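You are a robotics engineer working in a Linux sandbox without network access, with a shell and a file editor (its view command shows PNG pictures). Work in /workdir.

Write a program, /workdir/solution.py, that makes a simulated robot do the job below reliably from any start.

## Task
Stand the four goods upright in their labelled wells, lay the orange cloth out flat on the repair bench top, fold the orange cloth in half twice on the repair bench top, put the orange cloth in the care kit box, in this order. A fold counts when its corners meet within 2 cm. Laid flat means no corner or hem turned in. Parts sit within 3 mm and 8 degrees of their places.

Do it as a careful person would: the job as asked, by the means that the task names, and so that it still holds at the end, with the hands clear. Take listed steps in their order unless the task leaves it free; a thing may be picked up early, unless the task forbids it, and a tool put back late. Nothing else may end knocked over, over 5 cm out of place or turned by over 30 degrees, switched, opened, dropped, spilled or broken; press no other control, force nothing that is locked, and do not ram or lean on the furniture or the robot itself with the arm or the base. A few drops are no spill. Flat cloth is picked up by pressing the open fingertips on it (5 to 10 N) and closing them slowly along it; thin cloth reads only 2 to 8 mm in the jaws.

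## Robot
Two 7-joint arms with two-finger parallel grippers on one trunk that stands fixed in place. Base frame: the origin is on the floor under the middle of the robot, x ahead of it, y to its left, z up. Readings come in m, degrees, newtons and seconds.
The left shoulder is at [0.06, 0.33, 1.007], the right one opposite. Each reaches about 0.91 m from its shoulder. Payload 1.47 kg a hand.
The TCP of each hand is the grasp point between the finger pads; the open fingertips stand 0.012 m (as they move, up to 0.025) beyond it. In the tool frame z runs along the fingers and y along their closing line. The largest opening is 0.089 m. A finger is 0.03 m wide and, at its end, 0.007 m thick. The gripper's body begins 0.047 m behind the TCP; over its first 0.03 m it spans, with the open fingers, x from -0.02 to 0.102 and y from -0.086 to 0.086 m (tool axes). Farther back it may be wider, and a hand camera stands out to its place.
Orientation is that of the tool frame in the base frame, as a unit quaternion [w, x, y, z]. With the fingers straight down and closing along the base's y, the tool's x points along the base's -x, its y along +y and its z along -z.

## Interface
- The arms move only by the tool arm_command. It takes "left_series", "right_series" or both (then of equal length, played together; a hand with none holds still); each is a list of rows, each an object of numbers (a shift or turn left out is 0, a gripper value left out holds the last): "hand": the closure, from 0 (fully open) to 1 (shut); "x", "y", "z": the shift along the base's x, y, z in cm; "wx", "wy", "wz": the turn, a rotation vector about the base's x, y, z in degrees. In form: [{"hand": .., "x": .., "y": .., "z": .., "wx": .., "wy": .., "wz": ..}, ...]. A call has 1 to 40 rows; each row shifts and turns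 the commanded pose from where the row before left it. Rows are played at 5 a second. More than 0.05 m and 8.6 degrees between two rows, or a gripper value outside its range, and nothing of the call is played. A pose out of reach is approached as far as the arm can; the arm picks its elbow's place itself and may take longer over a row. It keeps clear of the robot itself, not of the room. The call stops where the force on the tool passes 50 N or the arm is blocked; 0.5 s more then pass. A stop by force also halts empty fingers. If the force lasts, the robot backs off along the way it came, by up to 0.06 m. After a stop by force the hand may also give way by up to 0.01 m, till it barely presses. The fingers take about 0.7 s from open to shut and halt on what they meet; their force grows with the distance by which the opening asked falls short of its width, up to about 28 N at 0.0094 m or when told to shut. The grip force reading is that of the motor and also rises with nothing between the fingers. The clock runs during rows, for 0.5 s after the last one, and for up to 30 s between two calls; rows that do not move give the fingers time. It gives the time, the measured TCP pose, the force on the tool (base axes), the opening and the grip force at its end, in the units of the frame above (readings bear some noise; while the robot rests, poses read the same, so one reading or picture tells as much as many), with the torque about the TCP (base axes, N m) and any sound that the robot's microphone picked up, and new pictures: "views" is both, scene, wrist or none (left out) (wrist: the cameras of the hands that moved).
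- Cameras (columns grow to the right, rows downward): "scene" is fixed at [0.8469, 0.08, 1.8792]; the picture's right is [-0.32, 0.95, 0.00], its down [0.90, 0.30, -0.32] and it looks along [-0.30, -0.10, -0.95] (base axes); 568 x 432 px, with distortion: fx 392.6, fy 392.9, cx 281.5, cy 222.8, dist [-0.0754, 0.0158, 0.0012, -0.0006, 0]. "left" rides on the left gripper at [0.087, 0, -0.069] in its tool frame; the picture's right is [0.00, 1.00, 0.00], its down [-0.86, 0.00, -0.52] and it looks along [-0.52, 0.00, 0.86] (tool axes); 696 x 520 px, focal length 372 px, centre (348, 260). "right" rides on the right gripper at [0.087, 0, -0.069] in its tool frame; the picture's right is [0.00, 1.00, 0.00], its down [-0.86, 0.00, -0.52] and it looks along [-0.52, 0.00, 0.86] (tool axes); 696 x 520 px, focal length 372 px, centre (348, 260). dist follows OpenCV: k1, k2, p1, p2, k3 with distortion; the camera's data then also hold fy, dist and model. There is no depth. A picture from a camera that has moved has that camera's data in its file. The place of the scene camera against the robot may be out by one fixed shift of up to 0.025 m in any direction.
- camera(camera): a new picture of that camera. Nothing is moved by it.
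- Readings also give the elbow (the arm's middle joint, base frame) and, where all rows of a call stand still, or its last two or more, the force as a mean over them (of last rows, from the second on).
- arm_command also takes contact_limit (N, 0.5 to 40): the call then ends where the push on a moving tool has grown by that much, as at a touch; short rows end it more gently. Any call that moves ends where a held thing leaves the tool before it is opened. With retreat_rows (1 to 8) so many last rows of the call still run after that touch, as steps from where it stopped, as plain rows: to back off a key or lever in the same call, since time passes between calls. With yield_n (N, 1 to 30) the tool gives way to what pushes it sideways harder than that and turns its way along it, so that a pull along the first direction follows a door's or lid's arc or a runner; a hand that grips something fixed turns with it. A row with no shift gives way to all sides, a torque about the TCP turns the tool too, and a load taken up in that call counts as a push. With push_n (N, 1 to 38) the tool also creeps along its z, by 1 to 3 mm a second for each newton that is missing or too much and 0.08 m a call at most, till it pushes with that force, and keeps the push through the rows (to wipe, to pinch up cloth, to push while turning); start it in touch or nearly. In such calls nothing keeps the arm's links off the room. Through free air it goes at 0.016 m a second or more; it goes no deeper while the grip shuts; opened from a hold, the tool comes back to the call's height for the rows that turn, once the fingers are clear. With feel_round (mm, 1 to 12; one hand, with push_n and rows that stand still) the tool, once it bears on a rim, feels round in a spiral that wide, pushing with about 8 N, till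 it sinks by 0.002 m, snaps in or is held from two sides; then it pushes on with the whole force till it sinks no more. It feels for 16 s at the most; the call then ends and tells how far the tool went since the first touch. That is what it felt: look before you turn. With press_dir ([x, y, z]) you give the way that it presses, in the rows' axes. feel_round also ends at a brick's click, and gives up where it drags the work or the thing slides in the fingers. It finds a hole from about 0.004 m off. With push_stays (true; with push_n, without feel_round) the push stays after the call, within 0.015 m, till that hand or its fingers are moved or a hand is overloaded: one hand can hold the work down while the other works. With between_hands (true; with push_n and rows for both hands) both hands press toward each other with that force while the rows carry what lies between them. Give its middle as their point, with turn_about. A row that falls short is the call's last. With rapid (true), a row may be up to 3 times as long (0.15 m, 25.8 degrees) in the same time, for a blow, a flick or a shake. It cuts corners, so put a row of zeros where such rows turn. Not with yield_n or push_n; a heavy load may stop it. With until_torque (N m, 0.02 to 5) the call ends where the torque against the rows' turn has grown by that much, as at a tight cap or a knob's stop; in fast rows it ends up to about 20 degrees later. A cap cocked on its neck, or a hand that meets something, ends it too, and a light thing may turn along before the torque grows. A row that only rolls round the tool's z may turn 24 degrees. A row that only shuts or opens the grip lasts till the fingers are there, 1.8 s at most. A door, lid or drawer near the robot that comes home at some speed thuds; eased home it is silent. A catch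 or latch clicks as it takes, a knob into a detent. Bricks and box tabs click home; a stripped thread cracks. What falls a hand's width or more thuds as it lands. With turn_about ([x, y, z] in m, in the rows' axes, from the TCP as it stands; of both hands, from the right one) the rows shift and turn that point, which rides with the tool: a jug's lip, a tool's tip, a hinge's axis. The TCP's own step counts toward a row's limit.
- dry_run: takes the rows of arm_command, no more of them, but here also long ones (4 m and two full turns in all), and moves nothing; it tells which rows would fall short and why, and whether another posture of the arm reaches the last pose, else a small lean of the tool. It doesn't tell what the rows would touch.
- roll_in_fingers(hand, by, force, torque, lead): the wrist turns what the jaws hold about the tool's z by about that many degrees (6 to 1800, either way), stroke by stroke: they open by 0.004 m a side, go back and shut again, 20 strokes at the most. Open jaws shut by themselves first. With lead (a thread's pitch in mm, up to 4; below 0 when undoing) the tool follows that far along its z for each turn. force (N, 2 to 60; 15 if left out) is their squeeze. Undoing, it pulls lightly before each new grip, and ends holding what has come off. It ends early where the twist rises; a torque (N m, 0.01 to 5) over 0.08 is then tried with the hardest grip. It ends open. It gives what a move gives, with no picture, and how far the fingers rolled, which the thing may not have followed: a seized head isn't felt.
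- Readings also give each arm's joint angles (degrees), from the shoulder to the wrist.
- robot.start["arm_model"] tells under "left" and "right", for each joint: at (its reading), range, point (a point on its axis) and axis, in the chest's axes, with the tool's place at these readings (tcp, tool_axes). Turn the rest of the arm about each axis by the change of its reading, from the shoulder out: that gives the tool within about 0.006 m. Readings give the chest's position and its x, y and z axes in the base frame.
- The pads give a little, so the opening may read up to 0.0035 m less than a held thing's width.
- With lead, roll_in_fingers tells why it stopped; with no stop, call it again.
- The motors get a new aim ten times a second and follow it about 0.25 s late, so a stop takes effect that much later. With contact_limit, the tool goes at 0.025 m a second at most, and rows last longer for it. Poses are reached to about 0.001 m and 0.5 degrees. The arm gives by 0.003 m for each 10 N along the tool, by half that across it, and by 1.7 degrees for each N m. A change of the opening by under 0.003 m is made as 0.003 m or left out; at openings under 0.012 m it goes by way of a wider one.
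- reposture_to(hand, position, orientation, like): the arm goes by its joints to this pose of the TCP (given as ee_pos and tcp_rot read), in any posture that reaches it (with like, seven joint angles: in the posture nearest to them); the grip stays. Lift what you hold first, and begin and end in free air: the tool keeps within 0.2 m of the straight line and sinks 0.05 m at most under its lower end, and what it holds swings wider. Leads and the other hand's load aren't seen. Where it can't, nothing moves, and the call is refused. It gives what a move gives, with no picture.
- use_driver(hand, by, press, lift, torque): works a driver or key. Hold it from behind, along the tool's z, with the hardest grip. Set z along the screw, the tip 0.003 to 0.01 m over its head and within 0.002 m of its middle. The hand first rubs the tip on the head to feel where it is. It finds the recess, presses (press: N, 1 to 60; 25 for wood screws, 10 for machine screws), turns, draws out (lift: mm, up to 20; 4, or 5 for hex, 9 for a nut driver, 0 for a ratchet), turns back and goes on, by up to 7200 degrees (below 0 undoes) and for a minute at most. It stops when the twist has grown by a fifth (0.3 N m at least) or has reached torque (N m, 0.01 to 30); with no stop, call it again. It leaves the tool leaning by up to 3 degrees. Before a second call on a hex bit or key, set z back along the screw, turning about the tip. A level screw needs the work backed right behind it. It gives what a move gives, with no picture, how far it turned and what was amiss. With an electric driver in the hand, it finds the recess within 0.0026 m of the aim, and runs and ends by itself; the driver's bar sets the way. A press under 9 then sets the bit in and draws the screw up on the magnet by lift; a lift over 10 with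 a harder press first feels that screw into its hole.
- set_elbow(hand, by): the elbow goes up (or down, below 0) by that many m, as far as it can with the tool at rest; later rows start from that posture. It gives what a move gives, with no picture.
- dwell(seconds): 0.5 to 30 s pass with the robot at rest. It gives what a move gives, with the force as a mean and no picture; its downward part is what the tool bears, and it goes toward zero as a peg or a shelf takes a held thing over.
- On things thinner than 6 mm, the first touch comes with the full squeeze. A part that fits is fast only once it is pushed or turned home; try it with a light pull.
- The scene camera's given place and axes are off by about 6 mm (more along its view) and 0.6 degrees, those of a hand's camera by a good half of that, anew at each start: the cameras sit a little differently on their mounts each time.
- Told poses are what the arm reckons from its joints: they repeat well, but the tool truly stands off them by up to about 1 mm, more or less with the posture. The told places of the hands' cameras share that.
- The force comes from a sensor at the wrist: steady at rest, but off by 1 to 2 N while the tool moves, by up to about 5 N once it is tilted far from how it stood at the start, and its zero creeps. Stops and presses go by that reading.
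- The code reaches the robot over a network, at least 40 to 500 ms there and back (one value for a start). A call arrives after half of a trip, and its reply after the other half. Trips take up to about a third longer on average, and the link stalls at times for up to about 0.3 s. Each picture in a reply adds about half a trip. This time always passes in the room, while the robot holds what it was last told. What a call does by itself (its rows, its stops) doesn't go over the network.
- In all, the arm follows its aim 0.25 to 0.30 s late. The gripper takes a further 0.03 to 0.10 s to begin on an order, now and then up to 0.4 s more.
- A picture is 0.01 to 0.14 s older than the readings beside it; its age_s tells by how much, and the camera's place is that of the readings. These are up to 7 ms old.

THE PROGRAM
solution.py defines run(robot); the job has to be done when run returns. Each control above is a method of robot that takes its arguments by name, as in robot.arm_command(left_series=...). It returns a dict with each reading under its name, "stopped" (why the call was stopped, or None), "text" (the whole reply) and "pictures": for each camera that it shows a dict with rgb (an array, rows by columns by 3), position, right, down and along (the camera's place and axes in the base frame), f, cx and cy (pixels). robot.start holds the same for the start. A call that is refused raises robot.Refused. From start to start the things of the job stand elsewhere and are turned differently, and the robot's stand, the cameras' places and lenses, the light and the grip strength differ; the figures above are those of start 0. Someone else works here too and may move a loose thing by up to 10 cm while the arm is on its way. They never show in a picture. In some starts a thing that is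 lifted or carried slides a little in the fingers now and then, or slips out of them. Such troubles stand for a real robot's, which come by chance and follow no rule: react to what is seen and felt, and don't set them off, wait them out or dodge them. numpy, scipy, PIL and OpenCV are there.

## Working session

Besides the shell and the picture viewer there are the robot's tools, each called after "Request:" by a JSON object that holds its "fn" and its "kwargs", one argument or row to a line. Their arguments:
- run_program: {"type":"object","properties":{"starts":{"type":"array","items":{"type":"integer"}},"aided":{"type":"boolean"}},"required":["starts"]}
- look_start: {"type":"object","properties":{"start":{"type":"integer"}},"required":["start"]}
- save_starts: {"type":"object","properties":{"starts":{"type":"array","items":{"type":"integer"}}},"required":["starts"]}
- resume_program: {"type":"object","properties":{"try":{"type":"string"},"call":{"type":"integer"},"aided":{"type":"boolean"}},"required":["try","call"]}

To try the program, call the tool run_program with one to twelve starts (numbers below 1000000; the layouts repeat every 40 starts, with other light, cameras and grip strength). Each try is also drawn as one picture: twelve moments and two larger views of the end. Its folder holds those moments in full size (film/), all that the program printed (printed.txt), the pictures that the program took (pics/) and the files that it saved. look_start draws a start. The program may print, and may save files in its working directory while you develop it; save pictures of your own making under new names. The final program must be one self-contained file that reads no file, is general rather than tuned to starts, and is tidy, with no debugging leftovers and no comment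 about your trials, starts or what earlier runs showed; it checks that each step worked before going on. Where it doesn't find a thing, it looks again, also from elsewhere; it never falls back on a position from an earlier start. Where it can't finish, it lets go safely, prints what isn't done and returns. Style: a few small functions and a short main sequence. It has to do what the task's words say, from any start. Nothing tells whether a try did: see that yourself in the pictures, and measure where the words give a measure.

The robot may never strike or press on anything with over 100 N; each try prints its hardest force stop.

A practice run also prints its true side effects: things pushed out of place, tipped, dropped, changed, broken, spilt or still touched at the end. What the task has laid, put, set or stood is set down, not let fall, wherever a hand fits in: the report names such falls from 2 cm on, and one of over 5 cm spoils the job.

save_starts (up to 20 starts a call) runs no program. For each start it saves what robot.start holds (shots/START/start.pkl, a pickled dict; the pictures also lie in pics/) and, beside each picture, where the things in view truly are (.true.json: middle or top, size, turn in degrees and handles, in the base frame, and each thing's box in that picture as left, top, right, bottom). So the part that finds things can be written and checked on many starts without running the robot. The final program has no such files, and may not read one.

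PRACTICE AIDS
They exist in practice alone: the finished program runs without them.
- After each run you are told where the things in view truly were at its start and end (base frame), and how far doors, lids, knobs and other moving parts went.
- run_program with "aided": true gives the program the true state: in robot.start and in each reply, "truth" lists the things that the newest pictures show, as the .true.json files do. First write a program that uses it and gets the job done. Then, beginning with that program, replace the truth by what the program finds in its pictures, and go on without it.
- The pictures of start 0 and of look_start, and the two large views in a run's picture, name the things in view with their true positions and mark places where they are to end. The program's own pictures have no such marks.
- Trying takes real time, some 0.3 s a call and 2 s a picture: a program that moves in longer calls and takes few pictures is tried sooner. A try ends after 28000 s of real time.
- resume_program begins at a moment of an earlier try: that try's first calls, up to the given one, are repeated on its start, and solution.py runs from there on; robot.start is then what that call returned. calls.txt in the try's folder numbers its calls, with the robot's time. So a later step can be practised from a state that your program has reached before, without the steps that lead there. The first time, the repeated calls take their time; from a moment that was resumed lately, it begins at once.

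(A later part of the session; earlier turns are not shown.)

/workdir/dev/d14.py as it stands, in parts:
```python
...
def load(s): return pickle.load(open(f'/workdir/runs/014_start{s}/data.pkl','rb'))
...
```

```bash
cd /workdir && cat src/goods.py
```

```text
# ---------------------------------------------------------------- looking round

class Bench:
    """What is known of the things on the bench."""

    def __init__(self):
        self.goods, self.box = the_goods(), None
        self.clutter = np.zeros((0, 3))     # points on the cloth and on the stand
        self.stand_home = None              # (x, y, yaw) where the stand belongs
        self.lane = 0.0                     # y of the middle of the free part of the bench
        self.plan = None                    # the newest picture of the cloth
        self.edge_errors = {}               # how far off each hand's camera sees the front edge
        self.folds = None                   # how often the cloth is folded; None till it has lain flat

    def obstacles(self, good=None):
        walls = np.r_[np.clip(heading(np.arange(0, 360, 3)).T * 2, -1, 1), np.linspace((0.5, -1), (0.5, 1), 20)] * BOX
        back = np.linspace(above((BACK + 0.01, -0.6), 0.05), above((BACK + 0.01, 0.6), 0.05), 60)
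        return np.concatenate([self.clutter, back, np.insert(in_box(self.box, walls), 2, BENCH_Z + RIM, 1)]
                              + [g.surface() for g in self.goods if g is not good and g.pose])

    def seat(self, good):
        return above(in_box(self.box, good.well), FLOOR), turn(UP * self.box[2])

    def is_seated(self, good):
        return (good.pose is not None and good.pose[1][2, 2] > 0.95
                and np.linalg.norm((good.pose[0] - self.seat(good)[0]) / [0.012, 0.012, 0.014]) < 1)


def look_for_box(rig, bench, opening=OPEN):
    """Finds the box from above; goods that stood in it are taken to have moved with it."""
    seated = [good for good in bench.goods if bench.is_seated(good)]
    for y in (0.28 if bench.box is None else bench.box[1], 0.1, 0.45):
        pic = rig.view('left', (0.64, y), 0.33, 0, 28, opening)
        box = find_box(pic, rough_box(pic))
        if box is not None:
            bench.box = box
            for good in seated:
                good.pose = bench.seat(good)
            return
    raise Trouble('the box is not in view')


def check_cameras(rig, bench):
    """Calibrates both hand cameras over the white floor of the box."""
    look_for_box(rig, bench)
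    for hand in HANDS:
        spot = in_box(bench.box, (-0.045, 0))
        yaw = rig.azimuth(hand, spot)
        low = rig.reaching(hand, above(spot - 0.02 * heading(yaw), 0.06), yaw, 31 * heading(yaw))
        rig.move({hand: [rig.raised(hand, low, 0.14), low]}, opening=0.06)
        calibrate(rig, hand, rig.picture(hand))
        rig.park(hand)


def look_for_clutter(rig, bench):
    """Maps the cloth and the stand from above."""
    plan = Plan(rig.view('right', (0.6, bench.box[1] - 0.36), 0.35, 0, 25), (0.48, -0.7), (0.83, bench.box[1]), 0.005, 0.006)
    bench.clutter = np.concatenate([
        np.insert(plan.place(np.argwhere(cv2.morphologyEx(colour_mask(plan.rgb, name), cv2.MORPH_OPEN, disc(3)))[:, ::-1]),
                  2, BENCH_Z + height, 1) for name, height in (('orange', 0.06), ('wood', 0.015))])


def look_at(rig, bench, hand, spot, scale=1.0):
    """Two slanting pictures of a spot; notes the goods that they show."""
    far = np.linalg.norm(spot - rig.shoulder[hand][:2]) - 0.15 * scale > 0.4
    pics = [rig.view(hand, spot + scale * (-0.15 if far else 0.07) * heading(yaw), 0.13 * scale, yaw, 45 * far)
            for yaw in rig.azimuth(hand, spot) + SIGN[hand] * np.array([-25, 35])]
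    keep(rig, hand, pics)  #D
    for good in bench.goods:
        expected = good.pose and np.linalg.norm(good.middle()[:2] - spot) < 0.02
        if expected or not good.pose:
            good.pose = find_good(good, pics)
            if good.pose or expected: log_good(rig, good, hand[0] + ' sees')  #D


def search(rig, bench):
    """Looks along the bench till all goods are found."""
    for x, dy in [(0.62, -0.55), (0.62, -0.35), (0.62, -0.68), *product((0.72, 0.55), (-0.15, 0.05, -0.35, -0.55, 0.25))]:
        if not all(good.pose for good in bench.goods):
            look_at(rig, bench, 'left' if dy > -0.3 else 'right', np.array([x, bench.box[1] + dy]), 1.4)


# ---------------------------------------------------------------- planning a move of a good

def gripper_parts(opening):
    """Boxes (low corner, high corner) round one half of the gripper: pad, finger, link, body, plug, camera."""
    y, z = opening / 2, fingertip(opening)
    return np.array([[(-0.015, y, z - 0.012), (0.015, y + 0.007, z)], [(-0.015, y, z - 0.05), (0.015, y + 0.014, z - 0.012)],
                     [(-0.015, y, -0.07), (0.015, y + 0.05, z - 0.055)], [(-0.035, 0, -0.25), (0.035, 0.055, -0.047)],
                     [(-0.057, 0, -0.25), (0, 0.02, -0.078)], [(0.07, 0, -0.25), (0.108, 0.02, -0.063)]])


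def clearance(pose, opening, obstacles):
    """The distance from the gripper to the nearest of these points, up to 12 mm."""
    local = (obstacles - pose[0]) @ pose[1]
    local = local[np.abs(local).max(1) < 0.2, None]
    local[..., 1] = abs(local[..., 1])
    parts = gripper_parts(opening)
    return np.linalg.norm(local - np.clip(local, parts[:, 0], parts[:, 1]), axis=2).min(initial=0.012)


def ease(rig, hand, pose, opening, obstacles):
    """How well a pose suits the hand, by the room round the gripper and the posture; -inf if it can't be taken."""
    position, axes = pose
    yaw, lean = yaw_and_lean(axes)
    ahead = rig.azimuth(hand, position - 0.247 * axes[:, 2])
    if (np.linalg.norm(lean) > 62 or abs(wrap(yaw - ahead)) > 150 or (position + axes @ [0.108, 0, -0.07])[2] < BENCH_Z + 0.02
            or not all(0.3 < rig.stretch(hand, position + rise * UP, axes) < 0.975 for rise in (0, 0.04))):
        return -np.inf
    room = clearance(pose, opening, obstacles)
    strain = (wrap(yaw - ahead) / 100) ** 2 + (np.linalg.norm(lean - 28 * heading(ahead)) / 50) ** 2 + 10 * abs(axes[2, 1])
    return 200 * room - strain if room > 0.001 else -np.inf


def within(frame, pose):
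    return frame[0] + frame[1] @ pose[0], frame[1] @ pose[1]


def relative(frame, pose):
    return (pose[0] - frame[0]) @ frame[1], frame[1].T @ pose[1]


def grasps(good, pose):
    """The tool's poses and the widths at which the good can be taken, with the closing line about level."""
    lying = pose[1][2, 2] < 0.9
    for spin, lean in product(range(0, 360, 15 if good.round else 90), (0, 15, 25, 35, 45, 60, 75, 90, 105, 120, -30, -45, -90)):
        axes = attitude(spin, lean * heading(spin))
        position, axes = within(pose, (good.grip * UP - 0.011 * axes[:, 2], axes))
        width = 2 * good.half[int(spin % 180 == 0)]
        lowest = position[2] + fingertip(width) * axes[2, 2] - abs(axes[2, :2]) @ (0.015, width / 2 + 0.015)
        if abs(axes[2, 1]) < 0.3 and (lean >= 0 or lying):
            yield (position + UP * max(0, BENCH_Z + 0.001 - lowest), axes), width


def free_spots(rig, bench, good):
    """Places on the bench between the arms with room round them."""
    spots = np.array(list(product(np.arange(0.56, 0.8, 0.025), np.arange(-0.3, bench.box[1] - 0.16, 0.025))))
    spots = spots[np.linalg.norm(spots - rig.shoulder['left'][:2], axis=1) < 0.82]
    room = np.linalg.norm(spots[:, None] - bench.obstacles(good)[:, :2], axis=2).min(1)
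    spots = spots[room > min(0.065, room.max() - 0.01)]
    return spots[::1 + len(spots) // 12]


def best_move(rig, hands, good, start, goals, obstacles):
    """(hand, tool's pose to pick, width, goal) to take the good from `start` to one of the goals, or None."""
    for hand in hands:
        picks = sorted(((ease(rig, hand, pick, width + 0.016, obstacles), pick, width) for pick, width in grasps(good, start)),
                       key=lambda p: -p[0])
        moves = []
        for first, pick, width in picks:
            if first > -np.inf and len(moves) < 8:
                hold = relative(start, pick)
                second, goal = max(((ease(rig, hand, within(g, hold), width + 0.006, obstacles), g) for g in goals), key=lambda g: g[0])
                moves += [(first + second, hand, pick, width, goal)] * int(second > -np.inf)
        if moves:
            return max(moves, key=lambda m: m[0])[1:]
    return None


def plan_move(rig, bench, good):
    """The good's next move: into its well, else upright within the left hand's reach, else lying so that it can be raised."""
    obstacles, spots = bench.obstacles(good), free_spots(rig, bench, good)
    foot, axes = bench.seat(good)
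    seated = [(foot, axes @ turn(UP * spin)) for spin in range(0, 360, 5 if good.round else 180)]
    standing = [(above(s, 0), turn(UP * (rig.azimuth('left', s) + spin))) for s in spots
                for spin in range(0, 360, 30) if good.round or good.is_lying() or spin % 180 == 0]
    move = (best_move(rig, ['left'], good, good.pose, seated, obstacles)
            or best_move(rig, ['right', 'left'], good, good.pose, standing, obstacles))
    for yaw, spot in product((180, 150, 210, 120, 240), spots):
        if not move:
            lying = above(spot - heading(yaw) * good.length / 2, good.half[0]), turn(UP * yaw) @ turn([0, 90, 0])
            if best_move(rig, HANDS, good, lying, standing, obstacles):
                rolled = [(lying[0], lying[1] @ turn(UP * spin)) for spin in (0, 180)]
                move = best_move(rig, HANDS, good, good.pose, rolled, obstacles)
    return move


# ---------------------------------------------------------------- moving the goods

def lifted(pose, rise):
    return pose[0] + rise * UP, pose[1]


def take(rig, hand, pick, width):
    """Tells whether the fingers got down and hold something of that width."""
    if rig.twist(hand) > 75:
        rig.park(hand)
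    rig.move({hand: [rig.raised(hand, pick, 0.135)]}, opening=width + 0.016)
    rig.move({hand: [lifted(pick, 0.04), pick]}, contact_limit=6)
    if np.linalg.norm(rig.pose(hand)[0] - pick[0]) < 0.006:
        rig.grip([hand], 0, 2)
    return abs(rig.opening(hand) - width) < 0.004


def carry(rig, hand, pose, obstacles):
    """Takes the held good to a pose, no higher than the things on the way demand."""
    way = np.linspace(rig.tip(hand)[:2], pose[0][:2], 30)
    passed = np.linalg.norm(obstacles[:, None, :2] - way, axis=2).min(1) < 0.08
    height = obstacles[passed, 2].max(initial=BENCH_Z + RIM) - BENCH_Z + 0.075
    rig.move({hand: [lifted(rig.pose(hand), 0.03), rig.raised(hand, rig.pose(hand), height), rig.raised(hand, pose, height), pose]},
             step=0.035)


def release(rig, hand, wider):
    rig.grip([hand], rig.opening(hand) + wider, 2)
    rig.move({hand: [lifted(rig.pose(hand), 0.04), rig.raised(hand, rig.pose(hand), 0.135)]}, step=0.025, slack=np.inf)


def set_down(rig, hand, pose, obstacles):
    carry(rig, hand, lifted(pose, 0.02), obstacles)
    rig.shift(hand, -0.03 * UP, contact_limit=2.5)
    release(rig, hand, 0.016)


def put_in_well(rig, bench, good, hold, axes):
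    """Lowers the held good into its well, feeling for the hole if it meets the rim; tells whether it went in."""
    axes = bench.seat(good)[1].T @ axes

    def over(rise):
        return lifted(within(bench.seat(good), (axes @ hold[0], axes @ hold[1])), rise)
    for attempt in range(2):
        carry(rig, 'left', over(0.04), bench.obstacles(good))
        box = find_box(rig.picture('left'), bench.box)
        if box is not None or attempt:
            break
        look_for_box(rig, bench, opening=None)
    bench.box = bench.box if box is None else box
    rig.move({'left': [over(0.034)]})
    rig.move({'left': [over(-0.008)]}, contact_limit=3)
    log_good(rig, good, 'touch', within(rig.pose('left'), relative(hold, (np.zeros(3), np.eye(3)))))  #D
    if rig.pose('left')[0][2] > over(0.012)[0][2]:
        rig.command({'left': [{}] * 3}, push_n=5, feel_round=5, press_dir=[0, 0, -1])
        log_good(rig, good, 'felt', within(rig.pose('left'), relative(hold, (np.zeros(3), np.eye(3)))))  #D
    return rig.pose('left')[0][2] < over(0.012)[0][2]


def draw_clear(rig, bench, good):
    """Draws a lying good away from what hems it in, under the half-open fingertips."""
    obstacles, opening = bench.obstacles(good), good.half[1]
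    options = [(hand, lifted(pick, good.half[0] + 0.006)) for hand in HANDS for pick, _ in grasps(good, good.pose)]
    hand, pose = max(options, key=lambda option: max(ease(rig, *option, opening, obstacles), -9) - 9 * option[1][1][2, 2]
                     - 30 * max(rig.stretch(option[0], *option[1]), 0.97))
    way = max(heading(np.arange(0, 360, 20)).T, key=lambda w: np.linalg.norm(obstacles[:, :2] - good.middle()[:2] - 0.015 * w, axis=1).min())
    log('NUDGE', good.name, hand, way, *yaw_and_lean(pose[1]))  #D
    good.hemmed_in = False
    rig.park(OTHER[hand])
    rig.move({hand: [rig.raised(hand, pose, 0.135)]}, opening=opening)
    rig.move({hand: [lifted(pose, 0.04), lifted(pose, -0.005)]}, contact_limit=3)
    rig.command({hand: [{}] * 3 + [dict(zip('xy', map(float, 0.5 * way)))] * 7}, push_n=3)
    rise(rig, [hand], 0.135)
    good.pose = None


def advance(rig, bench, good, hand):
    """Has a close look at the good and takes it one step nearer to its well."""
    look_at(rig, bench, hand, good.middle()[:2])
    move = good.pose and not bench.is_seated(good) and plan_move(rig, bench, good)
    if not move:
        return
    hand, pick, width, goal = move
    hold, obstacles = relative(good.pose, pick), bench.obstacles(good)
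    log('MOVE', good.name, hand, 'pick', pick[0], *yaw_and_lean(pick[1]), 'to', goal[0], *yaw_and_lean(within(goal, hold)[1]))  #D
    rig.park(OTHER[hand])
    good.hemmed_in = not take(rig, hand, pick, width)
    if good.hemmed_in:
        raise Trouble('the fingers missed the ' + good.name)
    fumble(rig, hand, good)  #D
    good.pose, to_well = None, np.allclose(goal[0], bench.seat(good)[0])
    if to_well and put_in_well(rig, bench, good, hold, goal[1]):
        release(rig, hand, 0.006)
        good.pose = bench.seat(good)
        look_at(rig, bench, hand, good.middle()[:2])
    else:
        if to_well:
            goal = max(((above(s, 0), goal[1]) for s in free_spots(rig, bench, good)),
                       key=lambda pose: ease(rig, hand, within(pose, hold), width, obstacles))
        set_down(rig, hand, within(goal, hold), obstacles)
        good.pose = goal
    log_good(rig, good, 'released')  #D
    rig.park(hand)


def stand_goods(rig, bench):
    """Moves the goods, standing ones first, till all are seen in their wells."""
    look_for_box(rig, bench)
    look_for_clutter(rig, bench)
    search(rig, bench)
    for _ in range(12):
        left = sorted((g for g in bench.goods if g.pose and not bench.is_seated(g)), key=Good.is_lying)
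        if not left:
            break
        good, move = next(((g, m) for g in left if (m := plan_move(rig, bench, g))), (left[-1], None))
        if not move and len(bench.clutter):
            bench.clutter = np.zeros((0, 3))    # no room: let the fingers brush the cloth
        elif good.is_lying() and (good.hemmed_in or not move):
            draw_clear(rig, bench, good)
        elif move:
            advance(rig, bench, good, move[0])
        if not good.pose:
            search(rig, bench)
    if missing := [g.name for g in bench.goods if not bench.is_seated(g)]:
        raise Trouble('not in its well: ' + ', '.join(missing))
```

```bash
cd /workdir && cat src/see.py; cat dev/ed.py build.py
```

```text
# ---------------------------------------------------------------- seeing the box

BOX = np.array([0.139, 0.102])   # half its length and width
RIM = 0.026                     # height of its walls and of the foam with the wells
FLOOR = 0.004


def in_box(box, local):
    """From the axes of a box at (x, y, yaw) to the base's."""
    return box[:2] + np.asarray(local) @ turn(UP * box[2])[:2, :2].T


def box_edges():
    """Points on the light and on the dark side of the edges round the foam, in the box's axes."""
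    edges = [((0.139, -0.09), (0.139, 0.09), (-1, 0)), ((0.136, -0.09), (0.136, 0.09), (1, 0)),
             ((0.0793, -0.09), (0.0793, 0.09), (-1, 0)),
             ((0.083, 0.102), (0.13, 0.102), (0, -1)), ((0.083, -0.102), (0.13, -0.102), (0, 1)),
             ((0.083, 0.099), (0.13, 0.099), (0, 1)), ((0.083, -0.099), (0.13, -0.099), (0, -1))]
    return np.array([[np.linspace(a, b, 24) + side * np.array(way) for a, b, way in edges] for side in (0.001, -0.001)])


def rough_box(pic):
    plan = Plan(pic, (0.3, -0.2), (1.0, 0.8), RIM, 0.003)
    light = np.minimum(plan.rgb.min(2), 170).astype(np.float32)
    grid = np.stack(np.meshgrid(*[0.003 * np.arange(-62, 63)] * 2, indexing='ij'), -1)
    guesses = []
    for yaw in range(-60, 61, 2):
        x, y = np.moveaxis(grid @ turn(UP * yaw)[:2, :2], -1, 0)
        inside = np.minimum(BOX[0] - abs(x), BOX[1] - abs(y))
        pattern = np.float32((inside > 0) & ((x < 0.079) | (inside < 0.005)))
        match = cv2.matchTemplate(light, pattern - cv2.GaussianBlur(pattern, (0, 0), 3), cv2.TM_CCORR)
        _, value, _, corner = cv2.minMaxLoc(match)
        guesses.append((value, *plan.place(np.add(corner, 62)), yaw))
    return np.array(max(guesses)[1:])


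def find_box(pic, guess):
    """The box's (x, y, yaw) if it is within a few mm of the guess, else None."""
    points, grey = box_edges(), cv2.GaussianBlur(pic['rgb'].min(2).astype(np.float32), (0, 0), 1)

    def contrast(box):
        uv = project(pic, np.insert(in_box(box, points), 2, BENCH_Z + RIM, -1))
        light, dark = map_coordinates(grey, [uv[..., 1], uv[..., 0]], order=1, cval=np.nan)
        return np.nan_to_num(light - dark)
    shifts = np.arange(-0.0075, 0.008, 0.0015)
    box = max((guess + d for d in product(shifts, shifts, range(-3, 4))), key=lambda b: contrast(b).mean())
    box = climb(lambda b: contrast(b).mean(), box, np.array([[0.001, 0, 0], [0, 0.001, 0], [0, -0.001, 0.5]]), 3)[1]
    sharp = (contrast(box) > 15).mean(1)
    log('box', box, np.round(sharp, 1))  #D
    return box if min(sharp[:3]) > 0.25 and max(sharp[5:]) > 0.4 else None


def calibrate(rig, hand, pic):
    """Works out how the camera sits on its mount from a picture of the fingertips against a light ground."""
    position, axes = rig.pose(hand)
    tips = position + [axes @ (0.0137, side * (rig.opening(hand) / 2 + 0.0045), fingertip(rig.opening(hand))) for side in (-1, 1)]
    seen = []
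    for u, v in project(pic, tips).astype(int) - 32:
        grey = cv2.resize(pic['rgb'][v:v + 64, u:u + 64].mean(2), None, fx=4, fy=4)
        dark = outlines((grey < np.percentile(grey, [3, 70]).mean()).astype(np.uint8))[0]
        top = dark[:, 1].min()
        seen.append([u - 0.375 + dark[dark[:, 1] == top + 12, 0].mean() / 4, v - 0.3 + top / 4])
    error = least_squares(lambda e: (project(remounted(pic, e), tips) - seen).ravel(), np.zeros(4), x_scale=[1, 1, 1, 500]).x
    log('mount', hand, error)  #D
    if np.abs(error * [1, 1, 1, 0.01]).max() < 0.025:
        rig.mount[hand] = rig.mount[hand] + error


# ---------------------------------------------------------------- seeing the goods

class Good:
    """A stack of bands (top, half thickness, half width, in its colour or not) along its own z, foot at 0."""

    def __init__(self, name, colour, bands, grip, well):
        self.name, self.colour, self.grip, self.well = name, colour, grip, np.array([0.1, well])
        self.length, self.round = bands[-1][0], bands[0][1] == bands[0][2]
        self.half = np.array(next(b[1:3] for b in bands if b[0] > grip))
        self.coloured = [b[3] for b in bands]
        ring = np.clip(heading(np.arange(0, 360, 22.5)).T * (1 if self.round else 1.5), -1, 1)
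        self.rings = np.array([np.concatenate([np.insert(ring * b[1:3], 2, z, 1) for z in (low, b[0])])
                               for low, b in zip([0] + [b[0] for b in bands], bands)])
        self.pose = None        # foot and axes, as last seen
        self.hemmed_in = False  # whether the fingers last failed to get round it

    def is_lying(self):
        return self.pose[1][2, 2] < 0.9

    def middle(self):
        return self.pose[0] + self.pose[1][:, 2] * self.length / 2

    def surface(self):
        return self.pose[0] + np.linspace(*np.split(self.rings[:, ::2], 2, 1), 6).reshape(-1, 3) @ self.pose[1].T


def the_goods():
    return [Good('spray', 'blue', [(0.016, 0.014, 0.014, 0), (0.056, 0.014, 0.014, 1), (0.065, 0.014, 0.014, 0),
                                   (0.08, 0.009, 0.009, 0), (0.096, 0.0085, 0.0085, 1)], 0.05, 0.0775),
            Good('tube', 'green', [(0.026, 0.011, 0.011, 1), (0.062, 0.011, 0.011, 0), (0.082, 0.0115, 0.0115, 1)], 0.056, 0.0339),
            Good('brush', 'red', [(0.064, 0.0063, 0.0063, 1), (0.098, 0.007, 0.007, 0)], 0.05, -0.0038),
            Good('squeegee', 'yellow', [(0.058, 0.0025, 0.026, 1), (0.072, 0.0035, 0.0265, 0)], 0.052, -0.0617)]


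def likeness(good, views, pose, hidden):
    """How well the good's coloured bands, less its `hidden` foot, cover that colour in the pictures, from 0 to 1."""
    points, common, either = pose[0] + np.maximum(good.rings, (-1, -1, hidden)) @ pose[1].T, 0, 1
    for pic, mask in views:
        drawn, uv = np.zeros_like(mask), (16 * project(pic, points)).astype(np.int32)
        level = (pic['position'] - pose[0]) @ pose[1][:, 2]
        for k in np.argsort(-abs(good.rings[..., 2].mean(1) - level)):
            cv2.fillConvexPoly(drawn, cv2.convexHull(uv[k]), 255 * good.coloured[k], cv2.LINE_AA, 4)
        common, either = common + cv2.sumElems(cv2.min(drawn, mask))[0], either + cv2.sumElems(cv2.max(drawn, mask))[0]
    return common / either


def cut_out(pic, mask, point):
    size = int(0.085 * pic['f'] / max((point - pic['position']) @ pic['along'], 0.1))
    u, v = np.maximum(project(pic, point).astype(int) - size, 0)
    return dict(pic, cx=pic['cx'] - u, cy=pic['cy'] - v), mask[v:v + 2 * size, u:u + 2 * size].copy()


def fit_good(good, views, seed):
    """The best (likeness, pose) near the point `seed`: standing, sunk in a socket, lying or, failing those, aslant."""
    sight = np.mean([unit(seed - pic['position']) for pic, _ in views], 0)
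    steps = np.diag([0.008, 0.008, 0, 16, 10, 10, 0])    # middle, yaw, pitch, roll, hidden length
    steps[2, :3] = 0.008 * sight

    def pose(p):
        axes = turn(UP * p[3]) @ turn([p[5], 0, 0]) @ turn([0, p[4], 0])
        return p[:3] - axes[:, 2] * good.length / 2, axes

    def search(start, free, halvings):
        return climb(lambda p: likeness(good, views, pose(p), p[6]) - 3 * abs(p[2] - start[2]), start, steps[free], halvings)

    def best(fits):
        return sorted(fits, key=lambda fit: -fit[0])[:3]
    starts = []
    for yaw, pitch, hidden in [*product([0] if good.round else [0, 60, -60], [0], [0, 0.02]), *product(range(0, 360, 60), [90], [0])]:
        height = BENCH_Z + (good.half[0] if pitch else good.length / 2 + hidden / 4)
        starts.append(np.r_[seed + sight * (height - seed[2]) / sight[2], yaw, pitch, 0, hidden])
    fits = best(search(p, [0, 1, 2, 3], 4) for _, p in best(search(p, [0, 1, 3], 1) for p in starts))
    fits = best(fits + [search(fits[0][1] + (0, 0, 0, 180, 0, 0, 0), [0, 1, 2, 3], 4)])
    if fits[0][0] < 0.75:
        fits += [(value - 0.15, p) for value, p in (search(p, range(6), 3) for _, p in fits)]
    value, p = best(fits)[0]
    return value, pose(p)


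def right_way_round(good, pics, pose):
    """A lying good of one colour looks alike several ways round; its top is told by the brush's ferrule or the squeegee's bluish bar."""
    end = good.rings[0, -1, 2]
    beyond = np.array(list(product([0], good.half[1] * np.linspace(-0.6, 0.6, 9), np.linspace(end + 0.003, good.length + 0.006, 20))))

    def evidence(candidate):
        points = candidate[0] + 0.002 * UP + beyond.reshape(9, 20, 3) @ candidate[1].T
        red, _, blue = np.float32([cv2.remap(p['rgb'], np.float32(project(p, points)), None, cv2.INTER_LINEAR) for p in pics]).T
        return blue.mean(1).std(0).sum() if good.round else ((blue - red) / (blue + red + 20))[:10].clip(0.02, 0.07).mean()
    if len(good.rings) > 2 or pose[1][2, 2] > 0.7:
        return pose
    turned = [pose[1] @ turn([angle, 0, 0]) for angle in range(0, 360, 180 if good.round else 90)]
    return max(((pose[0] + end / 2 * (pose[1] - axes)[:, 2], axes) for axes in turned), key=evidence)


def find_good(good, pics):
    """The good's pose from pictures taken from different sides, or None."""
    masks = [255 * cv2.morphologyEx(colour_mask(p['rgb'], good.colour), cv2.MORPH_CLOSE, disc(5)) for p in pics]
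    heights, layers = (0.01, 0.025, 0.04, 0.055, 0.07), []
    for height in heights:
        plans = [Plan(p, (0.44, -0.7), (0.87, 0.7), height, 0.003) for p in pics]
        shared = np.min([plan.redraw(m) for plan, m in zip(plans, masks)], 0) / 255.0
        layers.append(cv2.GaussianBlur(shared, (0, 0), 3) - cv2.GaussianBlur(shared, (0, 0), 15))
    strength, fits = np.max(layers, 0), [(0.5, None)]
    while strength.max() > 0.1 and len(fits) < 4 and fits[-1][0] < 0.65:
        _, _, _, peak = cv2.minMaxLoc(strength)
        seed = above(plans[0].place(peak), heights[np.argmax([layer[peak[::-1]] for layer in layers])])
        fits.append(fit_good(good, [cut_out(p, m, seed) for p, m in zip(pics, masks)], seed))
        cv2.circle(strength, peak, 18, 0, -1)
    good.score = max([f[0] for f in fits[1:]], default=0)  #D
    pose = max(fits, key=lambda f: f[0])[1]
    return pose and right_way_round(good, pics, pose)
import re
class Src:
    def __init__(s,f): s.f=f; s.t=open(f).read()
    def put(s,name,text):
        m=re.search(r'^(def|class) %s[(:].*?(?=^\n\n|\Z)'%name,s.t,re.S|re.M); assert m,name
        s.t=s.t[:m.start()]+(text.strip('\n')+'\n' if text else '')+s.t[m.end()+(0 if text else 2):]; s.save()
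    def rep(s,a,b):
        assert s.t.count(a)==1,(s.t.count(a),a); s.t=s.t.replace(a,b); s.save()
    def save(s): open(s.f,'w').write(s.t)
import sys,re
args=sys.argv[1:]
final='--final' in args
files=[a for a in args if not a.startswith('--')]
parts=[open(f).read().strip('\n') for f in files]
if final:
    s='\n\n\n'.join(parts)+'\n'
    s=''.join(l for l in s.splitlines(True) if not l.rstrip().endswith('#D'))
else:
    s='\n\n\n'.join(parts[:1]+[open('dev/dbg.py').read()]+parts[1:])+'\n'
open('solution.py','w').write(s)
compile(s,'solution.py','exec')
```

```bash
cd /workdir && for r in 039 041; do for d in runs/${r}_start*; do echo -n "$d: "; awk '/MOVE (fold|pack|turn_over)/{m=$NF} / flat /{n=split($0,a," o "); printf "%s[%s] ", substr(m,1,1), a[n]}' $d/log.txt; echo; done; done | sed 's/0\.00//g; s/runs.//'
```

```text
039_start24: t[16 20] f[20 16] f[24 20] p[36] 
039_start26: t[40 15] t[21 21] t[11 15] f[21 15] f[21 21] p[32] 
039_start27: t[16 0.0100] f[16 16] f[24 32] p[32] 
039_start28: t[16 16] f[16 16] f[23 75] p[32] 
039_start32: t[16 16] t[16 21] t[16 21] f[16 16] f[23 23] p[44] 
039_start33: t[16 16] f[16 16] f[24 20] p[36] 
039_start34: t[00 12] t[16 00] t[16 23] t[16 16] f[16 00] 
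039_start35: t[17 17] t[17 13] f[17 17] f[20 20] p[36] 
039_start36: t[17 17] f[21 17] f[21 21] p[36] 
039_start37: t[14 14] f[14 14] f[22 83] p[36] 
039_start38: t[17 20] f[17 17] f[23 20] p[33] 
039_start39: t[17 17] f[97 17] f[32 21] p[36] 
041_start85: t[27 17] t[27 17] t[31 17] t[20 41] t[17 17] f[17 17] f[27 20] 
041_start86: t[17 17] t[17 17] f[17 17] f[24 19] p[0.0113] t[17 19] t[17 17] t[17 17] t[19 17] t[17 17] 
041_start87: 
041_start88: t[16 16] t[16 13] f[16 16] f[19 19] p[35] 
041_start89: t[17 32] t[17 17] t[17 00] t[17 17] f[17 17] f[23 23] p[32] 
041_start90: t[15 15] t[15 15] f[15 15] f[20 20] p[32] 
041_start91: 
041_start92: t[00 29] t[15 15] t[15 15] f[20 15] f[24 20] p[33] 
041_start93: 
041_start94: 
041_start95: 
041_start96: t[15 15] t[15 15] f[15 15] f[21 21] p[32] 
```

```bash
cd /workdir && python3 dev/sm.py 041 | sed 's/c[0-9]*=//g'; python3 dev/e13.py 2 041; python3 dev/e13.py 2 039; cat dev/sm.py
```

```text
85 <c75 stand_goods stopped in row 16 (left hand): the held thing le> <c160 stand_goods a pose is out of reach> spread spread FLIP FLIP .82 FLIP .82 DRAG spread FLIP FLIP 1.01 fold 15mm1 fold < if r.get('time_s',0)>P.get('limit',1e9): raise KeyError('tim> < KeyError: 'time cap'>
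86 <c52 stand_goods practice drop> spread spread FLIP FLIP 1.02 fold 7mm1 fold 6mm2 pack 250mm2 DRAG spread spread spread FLIP FLIP 1.03 FLIP 1.02 FLIP 1.03 FLIP 1.03 FLIP < if r.get('time_s',0)>P.get('limit',1e9): raise KeyError('tim> < KeyError: 'time cap'>
87 <c120 stand_goods practice drop> <c169 stand_goods the fingers missed the squeegee> <c361 stand_goods not in its well: squeegee> < if r.get('time_s',0)>P.get('limit',1e9): raise KeyError('tim> < KeyError: 'time cap'>
88 <c108 stand_goods practice drop> <c169 stand_goods stopped in row 5 (left hand): the held thing lef> <c205 stand_goods a pose is out of reach> <c241 stand_goods the fingers missed the spray> <c285 stand_goods not in its well: spray> spread spread spread FLIP FLIP 1.00 fold 9mm1 fold 11mm2 pack < if r.get('time_s',0)>P.get('limit',1e9): raise KeyError('tim> < KeyError: 'time cap'>
89 <c52 stand_goods practice drop> DRAG DRAG DRAG spread FLIP FLIP 1.00 FLIP <c323 missed> <c325 the fingers missed the edge of the cloth> FLIP 1.03 fold 13mm1 fold 16mm2 pack 13mm2
90 <c73 stand_goods practice drop> spread spread FLIP FLIP 1.04 fold 12mm1 fold 18mm2 pack 11mm2
91 <c91 stand_goods stopped in row 15 (right hand): the held thing l> <c115 stand_goods practice drop> <c168 stand_goods the fingers missed the squeegee> <c199 stand_goods the fingers missed the squeegee> <c242 stand_goods the fingers missed the squeegee> <c272 stand_goods the fingers missed the squeegee>
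92 <c97 stand_goods practice drop> spread spread FLIP <c203 missed> <c205 the fingers missed the edge of the cloth> FLIP FLIP 1.04 fold 18mm1 fold 24mm2 pack 22mm2
93 <c31 stand_goods practice drop> <c147 stand_goods a pose is out of reach> <c158 stand_goods a pose is out of reach> <c169 stand_goods a pose is out of reach> <c180 stand_goods a pose is out of reach> <c191 stand_goods a pose is out of reach>
94 <c74 stand_goods practice drop> <c176 stand_goods not in its well: brush> <c240 stand_goods not in its well: brush> <c305 stand_goods not in its well: brush> <c370 stand_goods not in its well: brush> <c435 stand_goods not in its well: brush>
95 <c106 stand_goods practice drop> <c156 stand_goods a pose is out of reach> <c166 stand_goods a pose is out of reach> <c176 stand_goods a pose is out of reach> <c187 stand_goods a pose is out of reach> <c197 stand_goods a pose is out of reach>
96 <c43 stand_goods practice drop> <c133 stand_goods stopped in row 12 (left hand): the held thing le> spread spread FLIP FLIP 1.03 fold 6mm1 fold 7mm2 pack 7mm2
86 297 L len 285 hang 23 z 0 | landed top-tip 1,20,15 bot-tip 28 | top-tip 30 botmove -1 ERR 2,-3,1 z 2 1
86 297 R len 288 hang 21 z -1 | landed top-tip 0,17,12 bot-tip 31 | top-tip 25 botmove -3 ERR -6,-2,2 z 3 1
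88 485 L len 291 hang 23 z -4 | landed top-tip 3,20,18 bot-tip 30 | top-tip 43 botmove 7 ERR 9,1,1 z 3 2
88 485 R len 284 hang 18 z -6 | landed top-tip 2,18,15 bot-tip 26 | top-tip 41 botmove 7 ERR 9,-2,3 z 6 3
89 394 L len 287 hang 23 z -5 | landed top-tip 2,22,15 bot-tip 32 | top-tip 27 botmove 6 ERR -6,4,5 z 9 4
89 394 R len 282 hang 17 z 2 | landed top-tip 3,7,22 bot-tip 34 | top-tip 37 botmove 6 ERR 3,-6,9 z 14 5
90 329 L len 293 hang 28 z 3 | landed top-tip 2,11,22 bot-tip 27 | top-tip 39 botmove 2 ERR 12,-11,-2 z 1 3
90 329 R len 284 hang 24 z -12 | landed top-tip 1,10,21 bot-tip 23 | top-tip 34 botmove 3 ERR 11,-8,7 z 9 2
92 299 L len 287 hang 21 z -10 | landed top-tip 2,17,18 bot-tip 23 | top-tip 50 botmove 3 ERR 22,-8,8 z 10 2
92 299 R len 291 hang 27 z 14 | landed top-tip 3,11,25 bot-tip 22 | top-tip 51 botmove 4 ERR 24,-4,-2 z 1 3
96 351 L len 285 hang 23 z -2 | landed top-tip 1,20,15 bot-tip 20 | top-tip 28 botmove 0 ERR 7,-1,2 z 3 1
96 351 R len 293 hang 26 z -4 | landed top-tip 0,17,17 bot-tip 24 | top-tip 27 botmove -1 ERR 2,1,2 z 4 2
24 280 L len 279 hang 24 z -1 | landed top-tip 0,18,13 bot-tip 24 | top-tip 31 botmove 0 ERR 8,-6,2 z 3 1
24 280 R len 286 hang 15 z 7 | landed top-tip 0,12,9 bot-tip 37 | top-tip 28 botmove 0 ERR -11,4,2 z 4 2
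26 314 L len 295 hang 22 z -3 | landed top-tip 0,21,16 bot-tip 28 | top-tip 30 botmove 7 ERR 2,2,1 z 4 3
26 314 R len 286 hang 23 z -4 | landed top-tip 1,16,19 bot-tip 23 | top-tip 38 botmove 14 ERR 13,-1,3 z 7 4
27 287 L len 279 hang 18 z -10 | landed top-tip 1,21,16 bot-tip 26 | top-tip 37 botmove 2 ERR 9,-7,6 z 14 8
27 287 R len 277 hang 19 z 6 | landed top-tip 2,5,18 bot-tip 25 | top-tip 37 botmove 7 ERR 7,1,-2 z 7 9
28 263 L len 278 hang 12 z 11 | landed top-tip 2,20,8 bot-tip 27 | top-tip 20 botmove 2 ERR -8,7,-2 z 2 4
28 263 R len 288 hang 19 z -6 | landed top-tip 2,8,13 bot-tip 30 | top-tip 26 botmove 1 ERR -4,4,7 z 11 4
32 305 L len 286 hang 21 z -9 | landed top-tip 1,24,16 bot-tip 24 | top-tip 25 botmove -1 ERR 1,1,2 z 8 6
32 305 R len 283 hang 23 z -9 | landed top-tip 2,20,18 bot-tip 24 | top-tip 29 botmove 5 ERR 4,6,2 z 5 3
33 236 L len 294 hang 25 z 9 | landed top-tip 2,19,18 bot-tip 23 | top-tip 34 botmove -1 ERR 11,-2,0 z 1 1
33 236 R len 292 hang 20 z 2 | landed top-tip 1,15,13 bot-tip 25 | top-tip 28 botmove -2 ERR 3,-1,5 z 6 1
35 352 L len 287 hang 20 z -9 | landed top-tip 0,18,18 bot-tip 24 | top-tip 28 botmove 0 ERR 4,-2,8 z 9 1
35 352 R len 288 hang 20 z -8 | landed top-tip 1,18,20 bot-tip 25 | top-tip 31 botmove 0 ERR 6,-1,9 z 10 1
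36 239 L len 291 hang 24 z -5 | landed top-tip 1,15,18 bot-tip 24 | top-tip 30 botmove -1 ERR 7,-5,6 z 7 1
36 239 R len 277 hang 18 z 13 | landed top-tip 2,4,15 bot-tip 17 | top-tip 28 botmove 1 ERR 11,-5,-5 z 3 8
37 224 L len 288 hang 25 z -4 | landed top-tip 3,18,19 bot-tip 27 | top-tip 35 botmove 5 ERR 4,6,1 z 2 1
37 224 R len 288 hang 21 z -4 | landed top-tip 1,18,14 bot-tip 32 | top-tip 25 botmove 2 ERR -7,7,5 z 6 1
38 226 L len 286 hang 23 z -1 | landed top-tip 3,15,16 bot-tip 30 | top-tip 29 botmove 2 ERR -1,2,3 z 4 1
38 226 R len 289 hang 22 z -2 | landed top-tip 2,10,13 bot-tip 31 | top-tip 23 botmove -1 ERR -8,0,5 z 6 1
39 298 L len 293 hang 22 z -5 | landed top-tip 1,21,19 bot-tip 24 | top-tip 25 botmove -1 ERR 1,0,9 z 10 1
39 298 R len 280 hang 9 z 19 | landed top-tip 1,8,12 bot-tip 26 | top-tip 27 botmove 2 ERR 0,-2,1 z 3 2
# one line per start: sequence of cloth moves with areas
import sys,re,glob
for d in sorted(glob.glob(f'runs/{sys.argv[1]}_*'),key=lambda d:int(d.split('start')[1])):
    out=[]; gaps={'1':-1,'2':-1}
    for l in open(d+'/log.txt'):
        c=l.split()[0][1:] if l.startswith('[c') else ''
        if m:=re.search(r'\] shape (\d) (\S+)',l):
            t='%dmm%s'%(gaps[m[1]],m[1]) if m[1]!='0' else '%.2f'%float(m[2])
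            if not out or not out[-1][-1].isdigit(): out.append(c+'='+t.replace('0.','.'))
        elif '] MOVE' in l and l.strip()[-1]!=']': out.append({'turn_over':'FLIP','drag_out':'DRAG','stroke_corners':'stroke'}.get(l.split()[-1],l.split()[-1]))
        elif m:=re.search(r'\] cloth true (.*) open (\S+)',l):
            import numpy as np
            C=np.array([[int(v) for v in p.split(',')] for p in m[1].split()]); D=np.linalg.norm(C[:,None]-C,axis=2)
            gaps={'1':np.sort(D,1)[:,1].max(),'2':D.max()}
        elif m:=re.search(r'\] short (\S+)',l):
            if float(m[1])>0.1: out.append('(short %.1f)'%float(m[1]))
        elif 'TROUBLE' in l or 'Error' in l: out.append('<'+c+' '+l.split('] ',1)[-1].replace('TROUBLE ','').strip()[:60]+'>')
    print(d.split('_start')[1],' '.join(out))
```

```bash
cd /workdir && for g in spray tube brush squeegee; do echo -n "$g: "; grep -h "touch $g" runs/0{39,40,41}_start*/log.txt | sed 's/.* o \([0-9.]*\) .*/\1/' | sort | uniq -c | awk '{printf "%s x%s, ", $2, $1}'; echo; done; grep -n "clutter" dev/goods_v7.py; for r in 031 035 036 037 039 040; do python3 dev/sm.py $r | grep stand_goods | sed 's/c[0-9]*=//g' | cut -c1-260; done
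```

```text
spray: 0.0275 x8, 0.0276 x12, 0.0277 x4, 0.0279 x5, 0.0280 x1, 0.0281 x7, 
tube: 0.0216 x1, 0.0221 x1, 0.0222 x4, 0.0223 x5, 0.0224 x16, 0.0225 x2, 0.0227 x2, 0.0228 x3, 0.0229 x1, 
brush: 0.0127 x12, 0.0128 x11, 0.0129 x11, 0.0130 x1, 
squeegee: 0.0068 x1, 0.0069 x1, 0.0526 x1, 0.0527 x4, 0.0528 x15, 0.0529 x1, 0.0530 x2, 0.0531 x4, 0.0532 x3, 0.0533 x1, 
8:        self.clutter = np.zeros((0, 3))     # points on the cloth and on the stand
17:        return np.concatenate([self.clutter, back, np.insert(in_box(self.box, walls), 2, BENCH_Z + RIM, 1)]
54:def look_for_clutter(rig, bench):
57:    bench.clutter = np.concatenate([
267:    look_for_clutter(rig, bench)
273:            bench.clutter[:, 2] = BENCH_Z - 0.01    # no room: let the fingers brush the cloth
12 <c127 stand_goods not in its well: spray> <c133 stand_goods not in its well: spray> <c139 stand_goods not in its well: spray> <c145 stand_goods not in its well: spray> <c151 stand_goods not in its well: spray> <c157 stand_goods not in its well: spray>
13 <c78 stand_goods stopped in row 13 (left hand): the held thing le> <c137 stand_goods it found no way there; nothing moved> .23 <c376 fold_and_pack_cloth the cloth does not come flat>
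15 <c65 stand_goods stopped in row 23 (left hand): the held thing le> <c122 stand_goods not in its well: brush> <c127 stand_goods not in its well: brush> <c133 stand_goods not in its well: brush> <c139 stand_goods not in its well: brush> <c145 stand_goods not 
12 <c86 stand_goods a pose is out of reach> <c139 stand_goods a pose is out of reach> .22 <c228 in spread stopped in row 4 (right hand): the arm was blocked> .31 <c371 fold_and_pack_cloth the cloth does not slide to the edge>
22 <c79 stand_goods stopped in row 13 (left hand): the held thing le> .19 <c265 fold_and_pack_cloth the cloth does not slide to the edge>
35 <c75 stand_goods stopped in row 5 (left hand): the held thing lef> spread .28 spread .62 FLIP .99 FLIP 1.02 fold 4mm1 fold 11mm2 pack 12mm2
78 <c112 stand_goods stopped in row 7 (right hand): the held thing le> <c134 stand_goods stopped in row 22 (right hand): the held thing l> <c203 stand_goods stopped in row 5 (left hand): the held thing lef> <c236 stand_goods the fingers did not get down> <c253
83 <c118 stand_goods stopped in row 14 (left hand): the held thing le> spread .62 FLIP 1.01 FLIP 1.04 FLIP <c249 stopped in row 8 (left hand): the force on the tool passed i> 1.03 FLIP 1.03 FLIP 1.04 fold 6mm1 fold 15mm2 pack 10mm2
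```

```bash
cd /workdir && for f in $(grep -l "held thing left" runs/0{31,35,36,37,39,40,41}_start*/log.txt); do echo "== $f"; awk '/MOVE (spray|tube|brush|squeegee)/{g=$5; h=$6; to=$0; sub(/.* to /,"",to)} /STOP.*held thing left/{want=g; print "  slip", $1, g, h, substr(to,1,28), $8,$9} want!="" && $0 ~ ("sees " want) && /tilt/ {s=$0; sub(/.*sees /,"",s); print "     ", substr(s,1,110); want=""}' $f; grep -m1 "\] box" $f | cut -c1-70; done; python3 -c "
import json;[print(t) for t in json.load(open('/workdir/shots/0/pics/000_scene.true.json'))] " 2>/dev/null | cut -c1-250 | head -20
```

```text
== runs/035_start13/log.txt
  slip [c78 squeegee left [0.7508, 0.2177, 0.764] -0.0 13 (left
      squeegee 0.89 tilt 0 err [-0.5, -0.4, 2.6] yawerr -2.0 true [0.745, 0.085, 0.796] tilt 0
[c4 t9 r15] box [0.6481, 0.2814, 0.25] [1.0, 1.0, 1.0, 1.0, 0.0, 1.0, 
== runs/035_start15/log.txt
  slip [c65 brush left [0.7511, 0.2291, 0.764] -5.0 23 (left
      brush 0.89 tilt 90 err [-0.7, 1.6, -1.0] true [0.859, 0.093, 0.767] tilt 89
[c4 t10 r16] box [0.6506, 0.2348, 0.0625] [1.0, 1.0, 1.0, 1.0, 1.0, 1.
== runs/036_start22/log.txt
  slip [c79 brush left [0.7523, 0.2768, 0.764] 0.12 13 (left
      brush 0.70 tilt 90 err [4.0, -4.9, 2.5] true [0.643, -0.086, 0.767] tilt 89
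[c4 t9 r14] box [0.6491, 0.2785, 0.0] [1.0, 1.0, 1.0, 1.0, 1.0, 1.0, 1
== runs/037_start29/log.txt
  slip [c196 squeegee left [0.7511, 0.2692, 0.764] -0.1 4 (right
[c4 t10 r16] box [0.6536, 0.3306, -0.3125] [1.0, 1.0, 1.0, 1.0, 1.0, 1
== runs/039_start35/log.txt
  slip [c75 brush left [0.7518, 0.2765, 0.764] 30.2 5 (left
      brush 0.80 tilt 90 err [-0.1, 3.1, -4.6] true [0.829, -0.092, 0.767] tilt 89
[c4 t11 r14] box [0.6506, 0.2816, 0.5625] [1.0, 1.0, 1.0, 1.0, 1.0, 1.
== runs/040_start78/log.txt
  slip [c112 squeegee right [0.703, -0.2312, 0.7625] 120 7 (right
      squeegee 0.60 tilt 90 err [0.8, -1.7, -0.5] yawerr 0.0 true [0.781, -0.093, 0.763] tilt 90
  slip [c134 squeegee right [0.703, -0.2312, 0.7625] 120 22 (right
      squeegee 0.94 tilt 90 err [7.7, -12.0, 2.1] yawerr 0.0 true [0.677, -0.197, 0.763] tilt 90
  slip [c203 squeegee left [0.7571, 0.2226, 0.764] -0.2 5 (left
      squeegee 0.93 tilt 90 err [3.1, 0.1, -4.1] yawerr 0.0 true [0.675, 0.276, 0.767] tilt 90
[c4 t10 r13] box [0.655, 0.2834, -0.375] [1.0, 1.0, 1.0, 1.0, 0.0, 1.0
== runs/040_start83/log.txt
  slip [c118 squeegee left [0.7515, 0.218, 0.764] -0.18 14 (left
      squeegee 0.90 tilt 0 err [0.5, 0.0, 1.5] yawerr -0.0 true [0.753, 0.134, 0.796] tilt 0
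[c4 t11 r14] box [0.649, 0.2785, 0.0] [1.0, 1.0, 1.0, 1.0, 1.0, 1.0, 1
== runs/041_start85/log.txt
  slip [c75 tube left [0.7526, 0.4124, 0.764] 78.3 16 (left
      tube 0.00 true [0.644, 0.209, 0.771] tilt 89
[c4 t10 r13] box [0.6467, 0.378, 0.0] [1.0, 1.0, 1.0, 1.0, 1.0, 1.0, 1
== runs/041_start88/log.txt
  slip [c169 spray left [0.751, 0.3545, 0.764] 99.31 5 (left
      spray 0.77 tilt 90 err [1.0, -1.0, -2.3] true [0.553, 0.195, 0.787] tilt 79
[c4 t10 r14] box [0.6473, 0.2756, -0.125] [1.0, 1.0, 1.0, 1.0, 1.0, 1.
== runs/041_start91/log.txt
  slip [c91 squeegee right [0.76, -0.075, 0.76] -30.048 15 (right
      squeegee 0.90 tilt 0 err [-0.8, -0.5, 5.6] yawerr 1.0 true [0.728, -0.132, 0.796] tilt 0
[c4 t11 r14] box [0.6515, 0.284, -0.1875] [1.0, 1.0, 1.0, 1.0, 1.0, 1.
== runs/041_start96/log.txt
  slip [c133 squeegee left [0.7503, 0.2176, 0.764] -0.0 12 (left
      squeegee 0.89 tilt 90 err [9.6, -10.6, -9.4] yawerr -89.0 true [0.721, 0.05, 0.77] tilt 79
[c4 t9 r13] box [0.6465, 0.2781, 0.1875] [1.0, 1.0, 1.0, 1.0, 1.0, 1.0
time_s
things
```

View /workdir/start0/pics/000_scene.png

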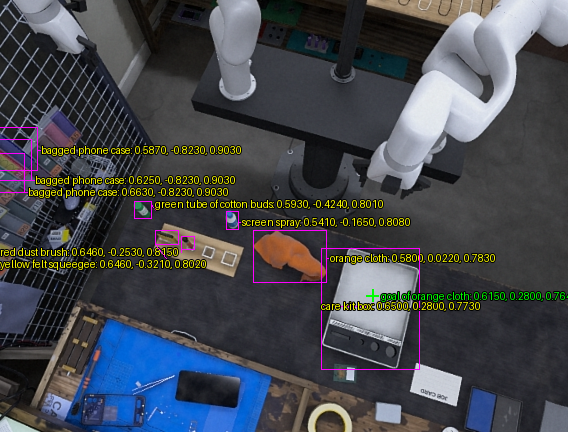

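```bash
cd /workdir && ls runs/041_start93/ runs/041_start93/pics | head -70 | tr '\n' ' '; grep -E "NUDGE|sees tube|TROUBLE" runs/041_start93/log.txt | cut -c1-170 | tail -12;  grep -E "NUDGE|sees squee|TROUBLE" runs/041_start95/log.txt | cut -c1-170 | tail -7; grep -E "NUDGE|sees brush|TROUBLE" runs/041_start94/log.txt | cut -c1-170 | head -14
```

```text
runs/041_start93/: calls.txt film film.png log.txt look_019.pkl look_024.pkl look_043.pkl look_047.pkl look_051.pkl look_057.pkl look_061.pkl look_076.pkl look_082.pkl look_094.pkl look_109.pkl look_115.pkl look_127.pkl look_143.pkl pics printed.txt solution.py trace.txt  runs/041_start93/pics: 000_left.json 000_left.png 000_right.json 000_right.png 000_scene.json 000_scene.png 005_left.json 005_left.png 008_left.json 008_left.png 012_right.json 012_right.png 016_left.json 016_left.png 020_right.json 020_right.png 023_right.json 023_right.png 025_right.json 025_right.png 029_left.json 029_left.png 032_left.json 032_left.png 048_left.json 048_left.png 052_right.json 052_right.png 055_right.json 055_right.png 057_right.json 057_right.png 060_right.json 060_right.png 062_right.json 062_right.png 065_right.json 065_right.png 067_right.json 067_right.png 072_left.json 072_left.png 075_left.json 075_left.png 077_left.json [c31 t75 r94] TROUBLE stand_goods practice drop
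[c57 t124 r156] l sees tube 0.83 tilt 90 err [1.7, 0.8, 0.7] true [0.868, 0.146, 0.771] tilt 89
[c145 t359 r461] NUDGE tube left [-0.9397, -0.342] -100.0000 [14.7721, -2.6047]
[c147 t377 r483] TROUBLE stand_goods a pose is out of reach
[c155 t393 r514] NUDGE tube left [-0.9397, -0.342] -100.0000 [14.7721, -2.6047]
[c158 t414 r538] TROUBLE stand_goods a pose is out of reach
[c166 t429 r571] NUDGE tube left [-0.9397, -0.342] -100.0000 [14.7721, -2.6047]
[c169 t450 r594] TROUBLE stand_goods a pose is out of reach
[c177 t467 r626] NUDGE tube left [-0.9397, -0.342] -100.0000 [14.7721, -2.6047]
[c180 t488 r647] TROUBLE stand_goods a pose is out of reach
[c188 t504 r681] NUDGE tube left [-0.9397, -0.342] -100.0000 [14.7721, -2.6047]
[c191 t524 r702] TROUBLE stand_goods a pose is out of reach
[c166 t402 r529] TROUBLE stand_goods a pose is out of reach
[c174 t418 r554] NUDGE squeegee right [-1.0, 0.0] -112.0000 [11.2382, 27.8155]
[c176 t427 r564] TROUBLE stand_goods a pose is out of reach
[c185 t445 r594] NUDGE squeegee right [-1.0, 0.0] -112.0000 [11.2382, 27.8155]
[c187 t455 r605] TROUBLE stand_goods a pose is out of reach
[c195 t472 r630] NUDGE squeegee right [-1.0, 0.0] -112.0000 [11.2382, 27.8155]
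[c197 t481 r639] TROUBLE stand_goods a pose is out of reach
[c19 t42 r63] r sees brush 0.83 tilt 0 err [0.2, 0.9, -0.3] true [0.57, -0.333, 0.815] tilt 0
[c67 t184 r251] l sees brush 0.82 tilt 0 err [0.1, 1.3, -1.0] true [0.57, -0.333, 0.815] tilt 0
[c74 t212 r284] TROUBLE stand_goods practice drop
[c176 t431 r585] TROUBLE stand_goods not in its well: brush
[c240 t550 r764] TROUBLE stand_goods not in its well: brush
[c305 t674 r955] TROUBLE stand_goods not in its well: brush
[c370 t800 r1134] TROUBLE stand_goods not in its well: brush
[c435 t922 r1339] TROUBLE stand_goods not in its well: brush
```

```bash
cd /workdir && python3 - <<'E'
import pickle,cv2,numpy as np
d=pickle.load(open('runs/041_start93/look_057.pkl','rb'))
cv2.imwrite('v/m.png',np.hstack([p['rgb'] for p in d['pics']])[...,::-1])
E
python3 dev/sm.py 041 >/dev/null; grep -E "sees squee" runs/041_start95/log.txt | tail -1; tail -3 runs/041_start94/printed.txt
```

```text
[c153 t363 r475] l sees squeegee 0.93 tilt 90 err [-6.8, -10.7, 1.6] yawerr 0.0 true [0.838, 0.08, 0.763] tilt 90
Not done: stand goods (not in its well: brush)
Not done: the cloth is not packed.
```

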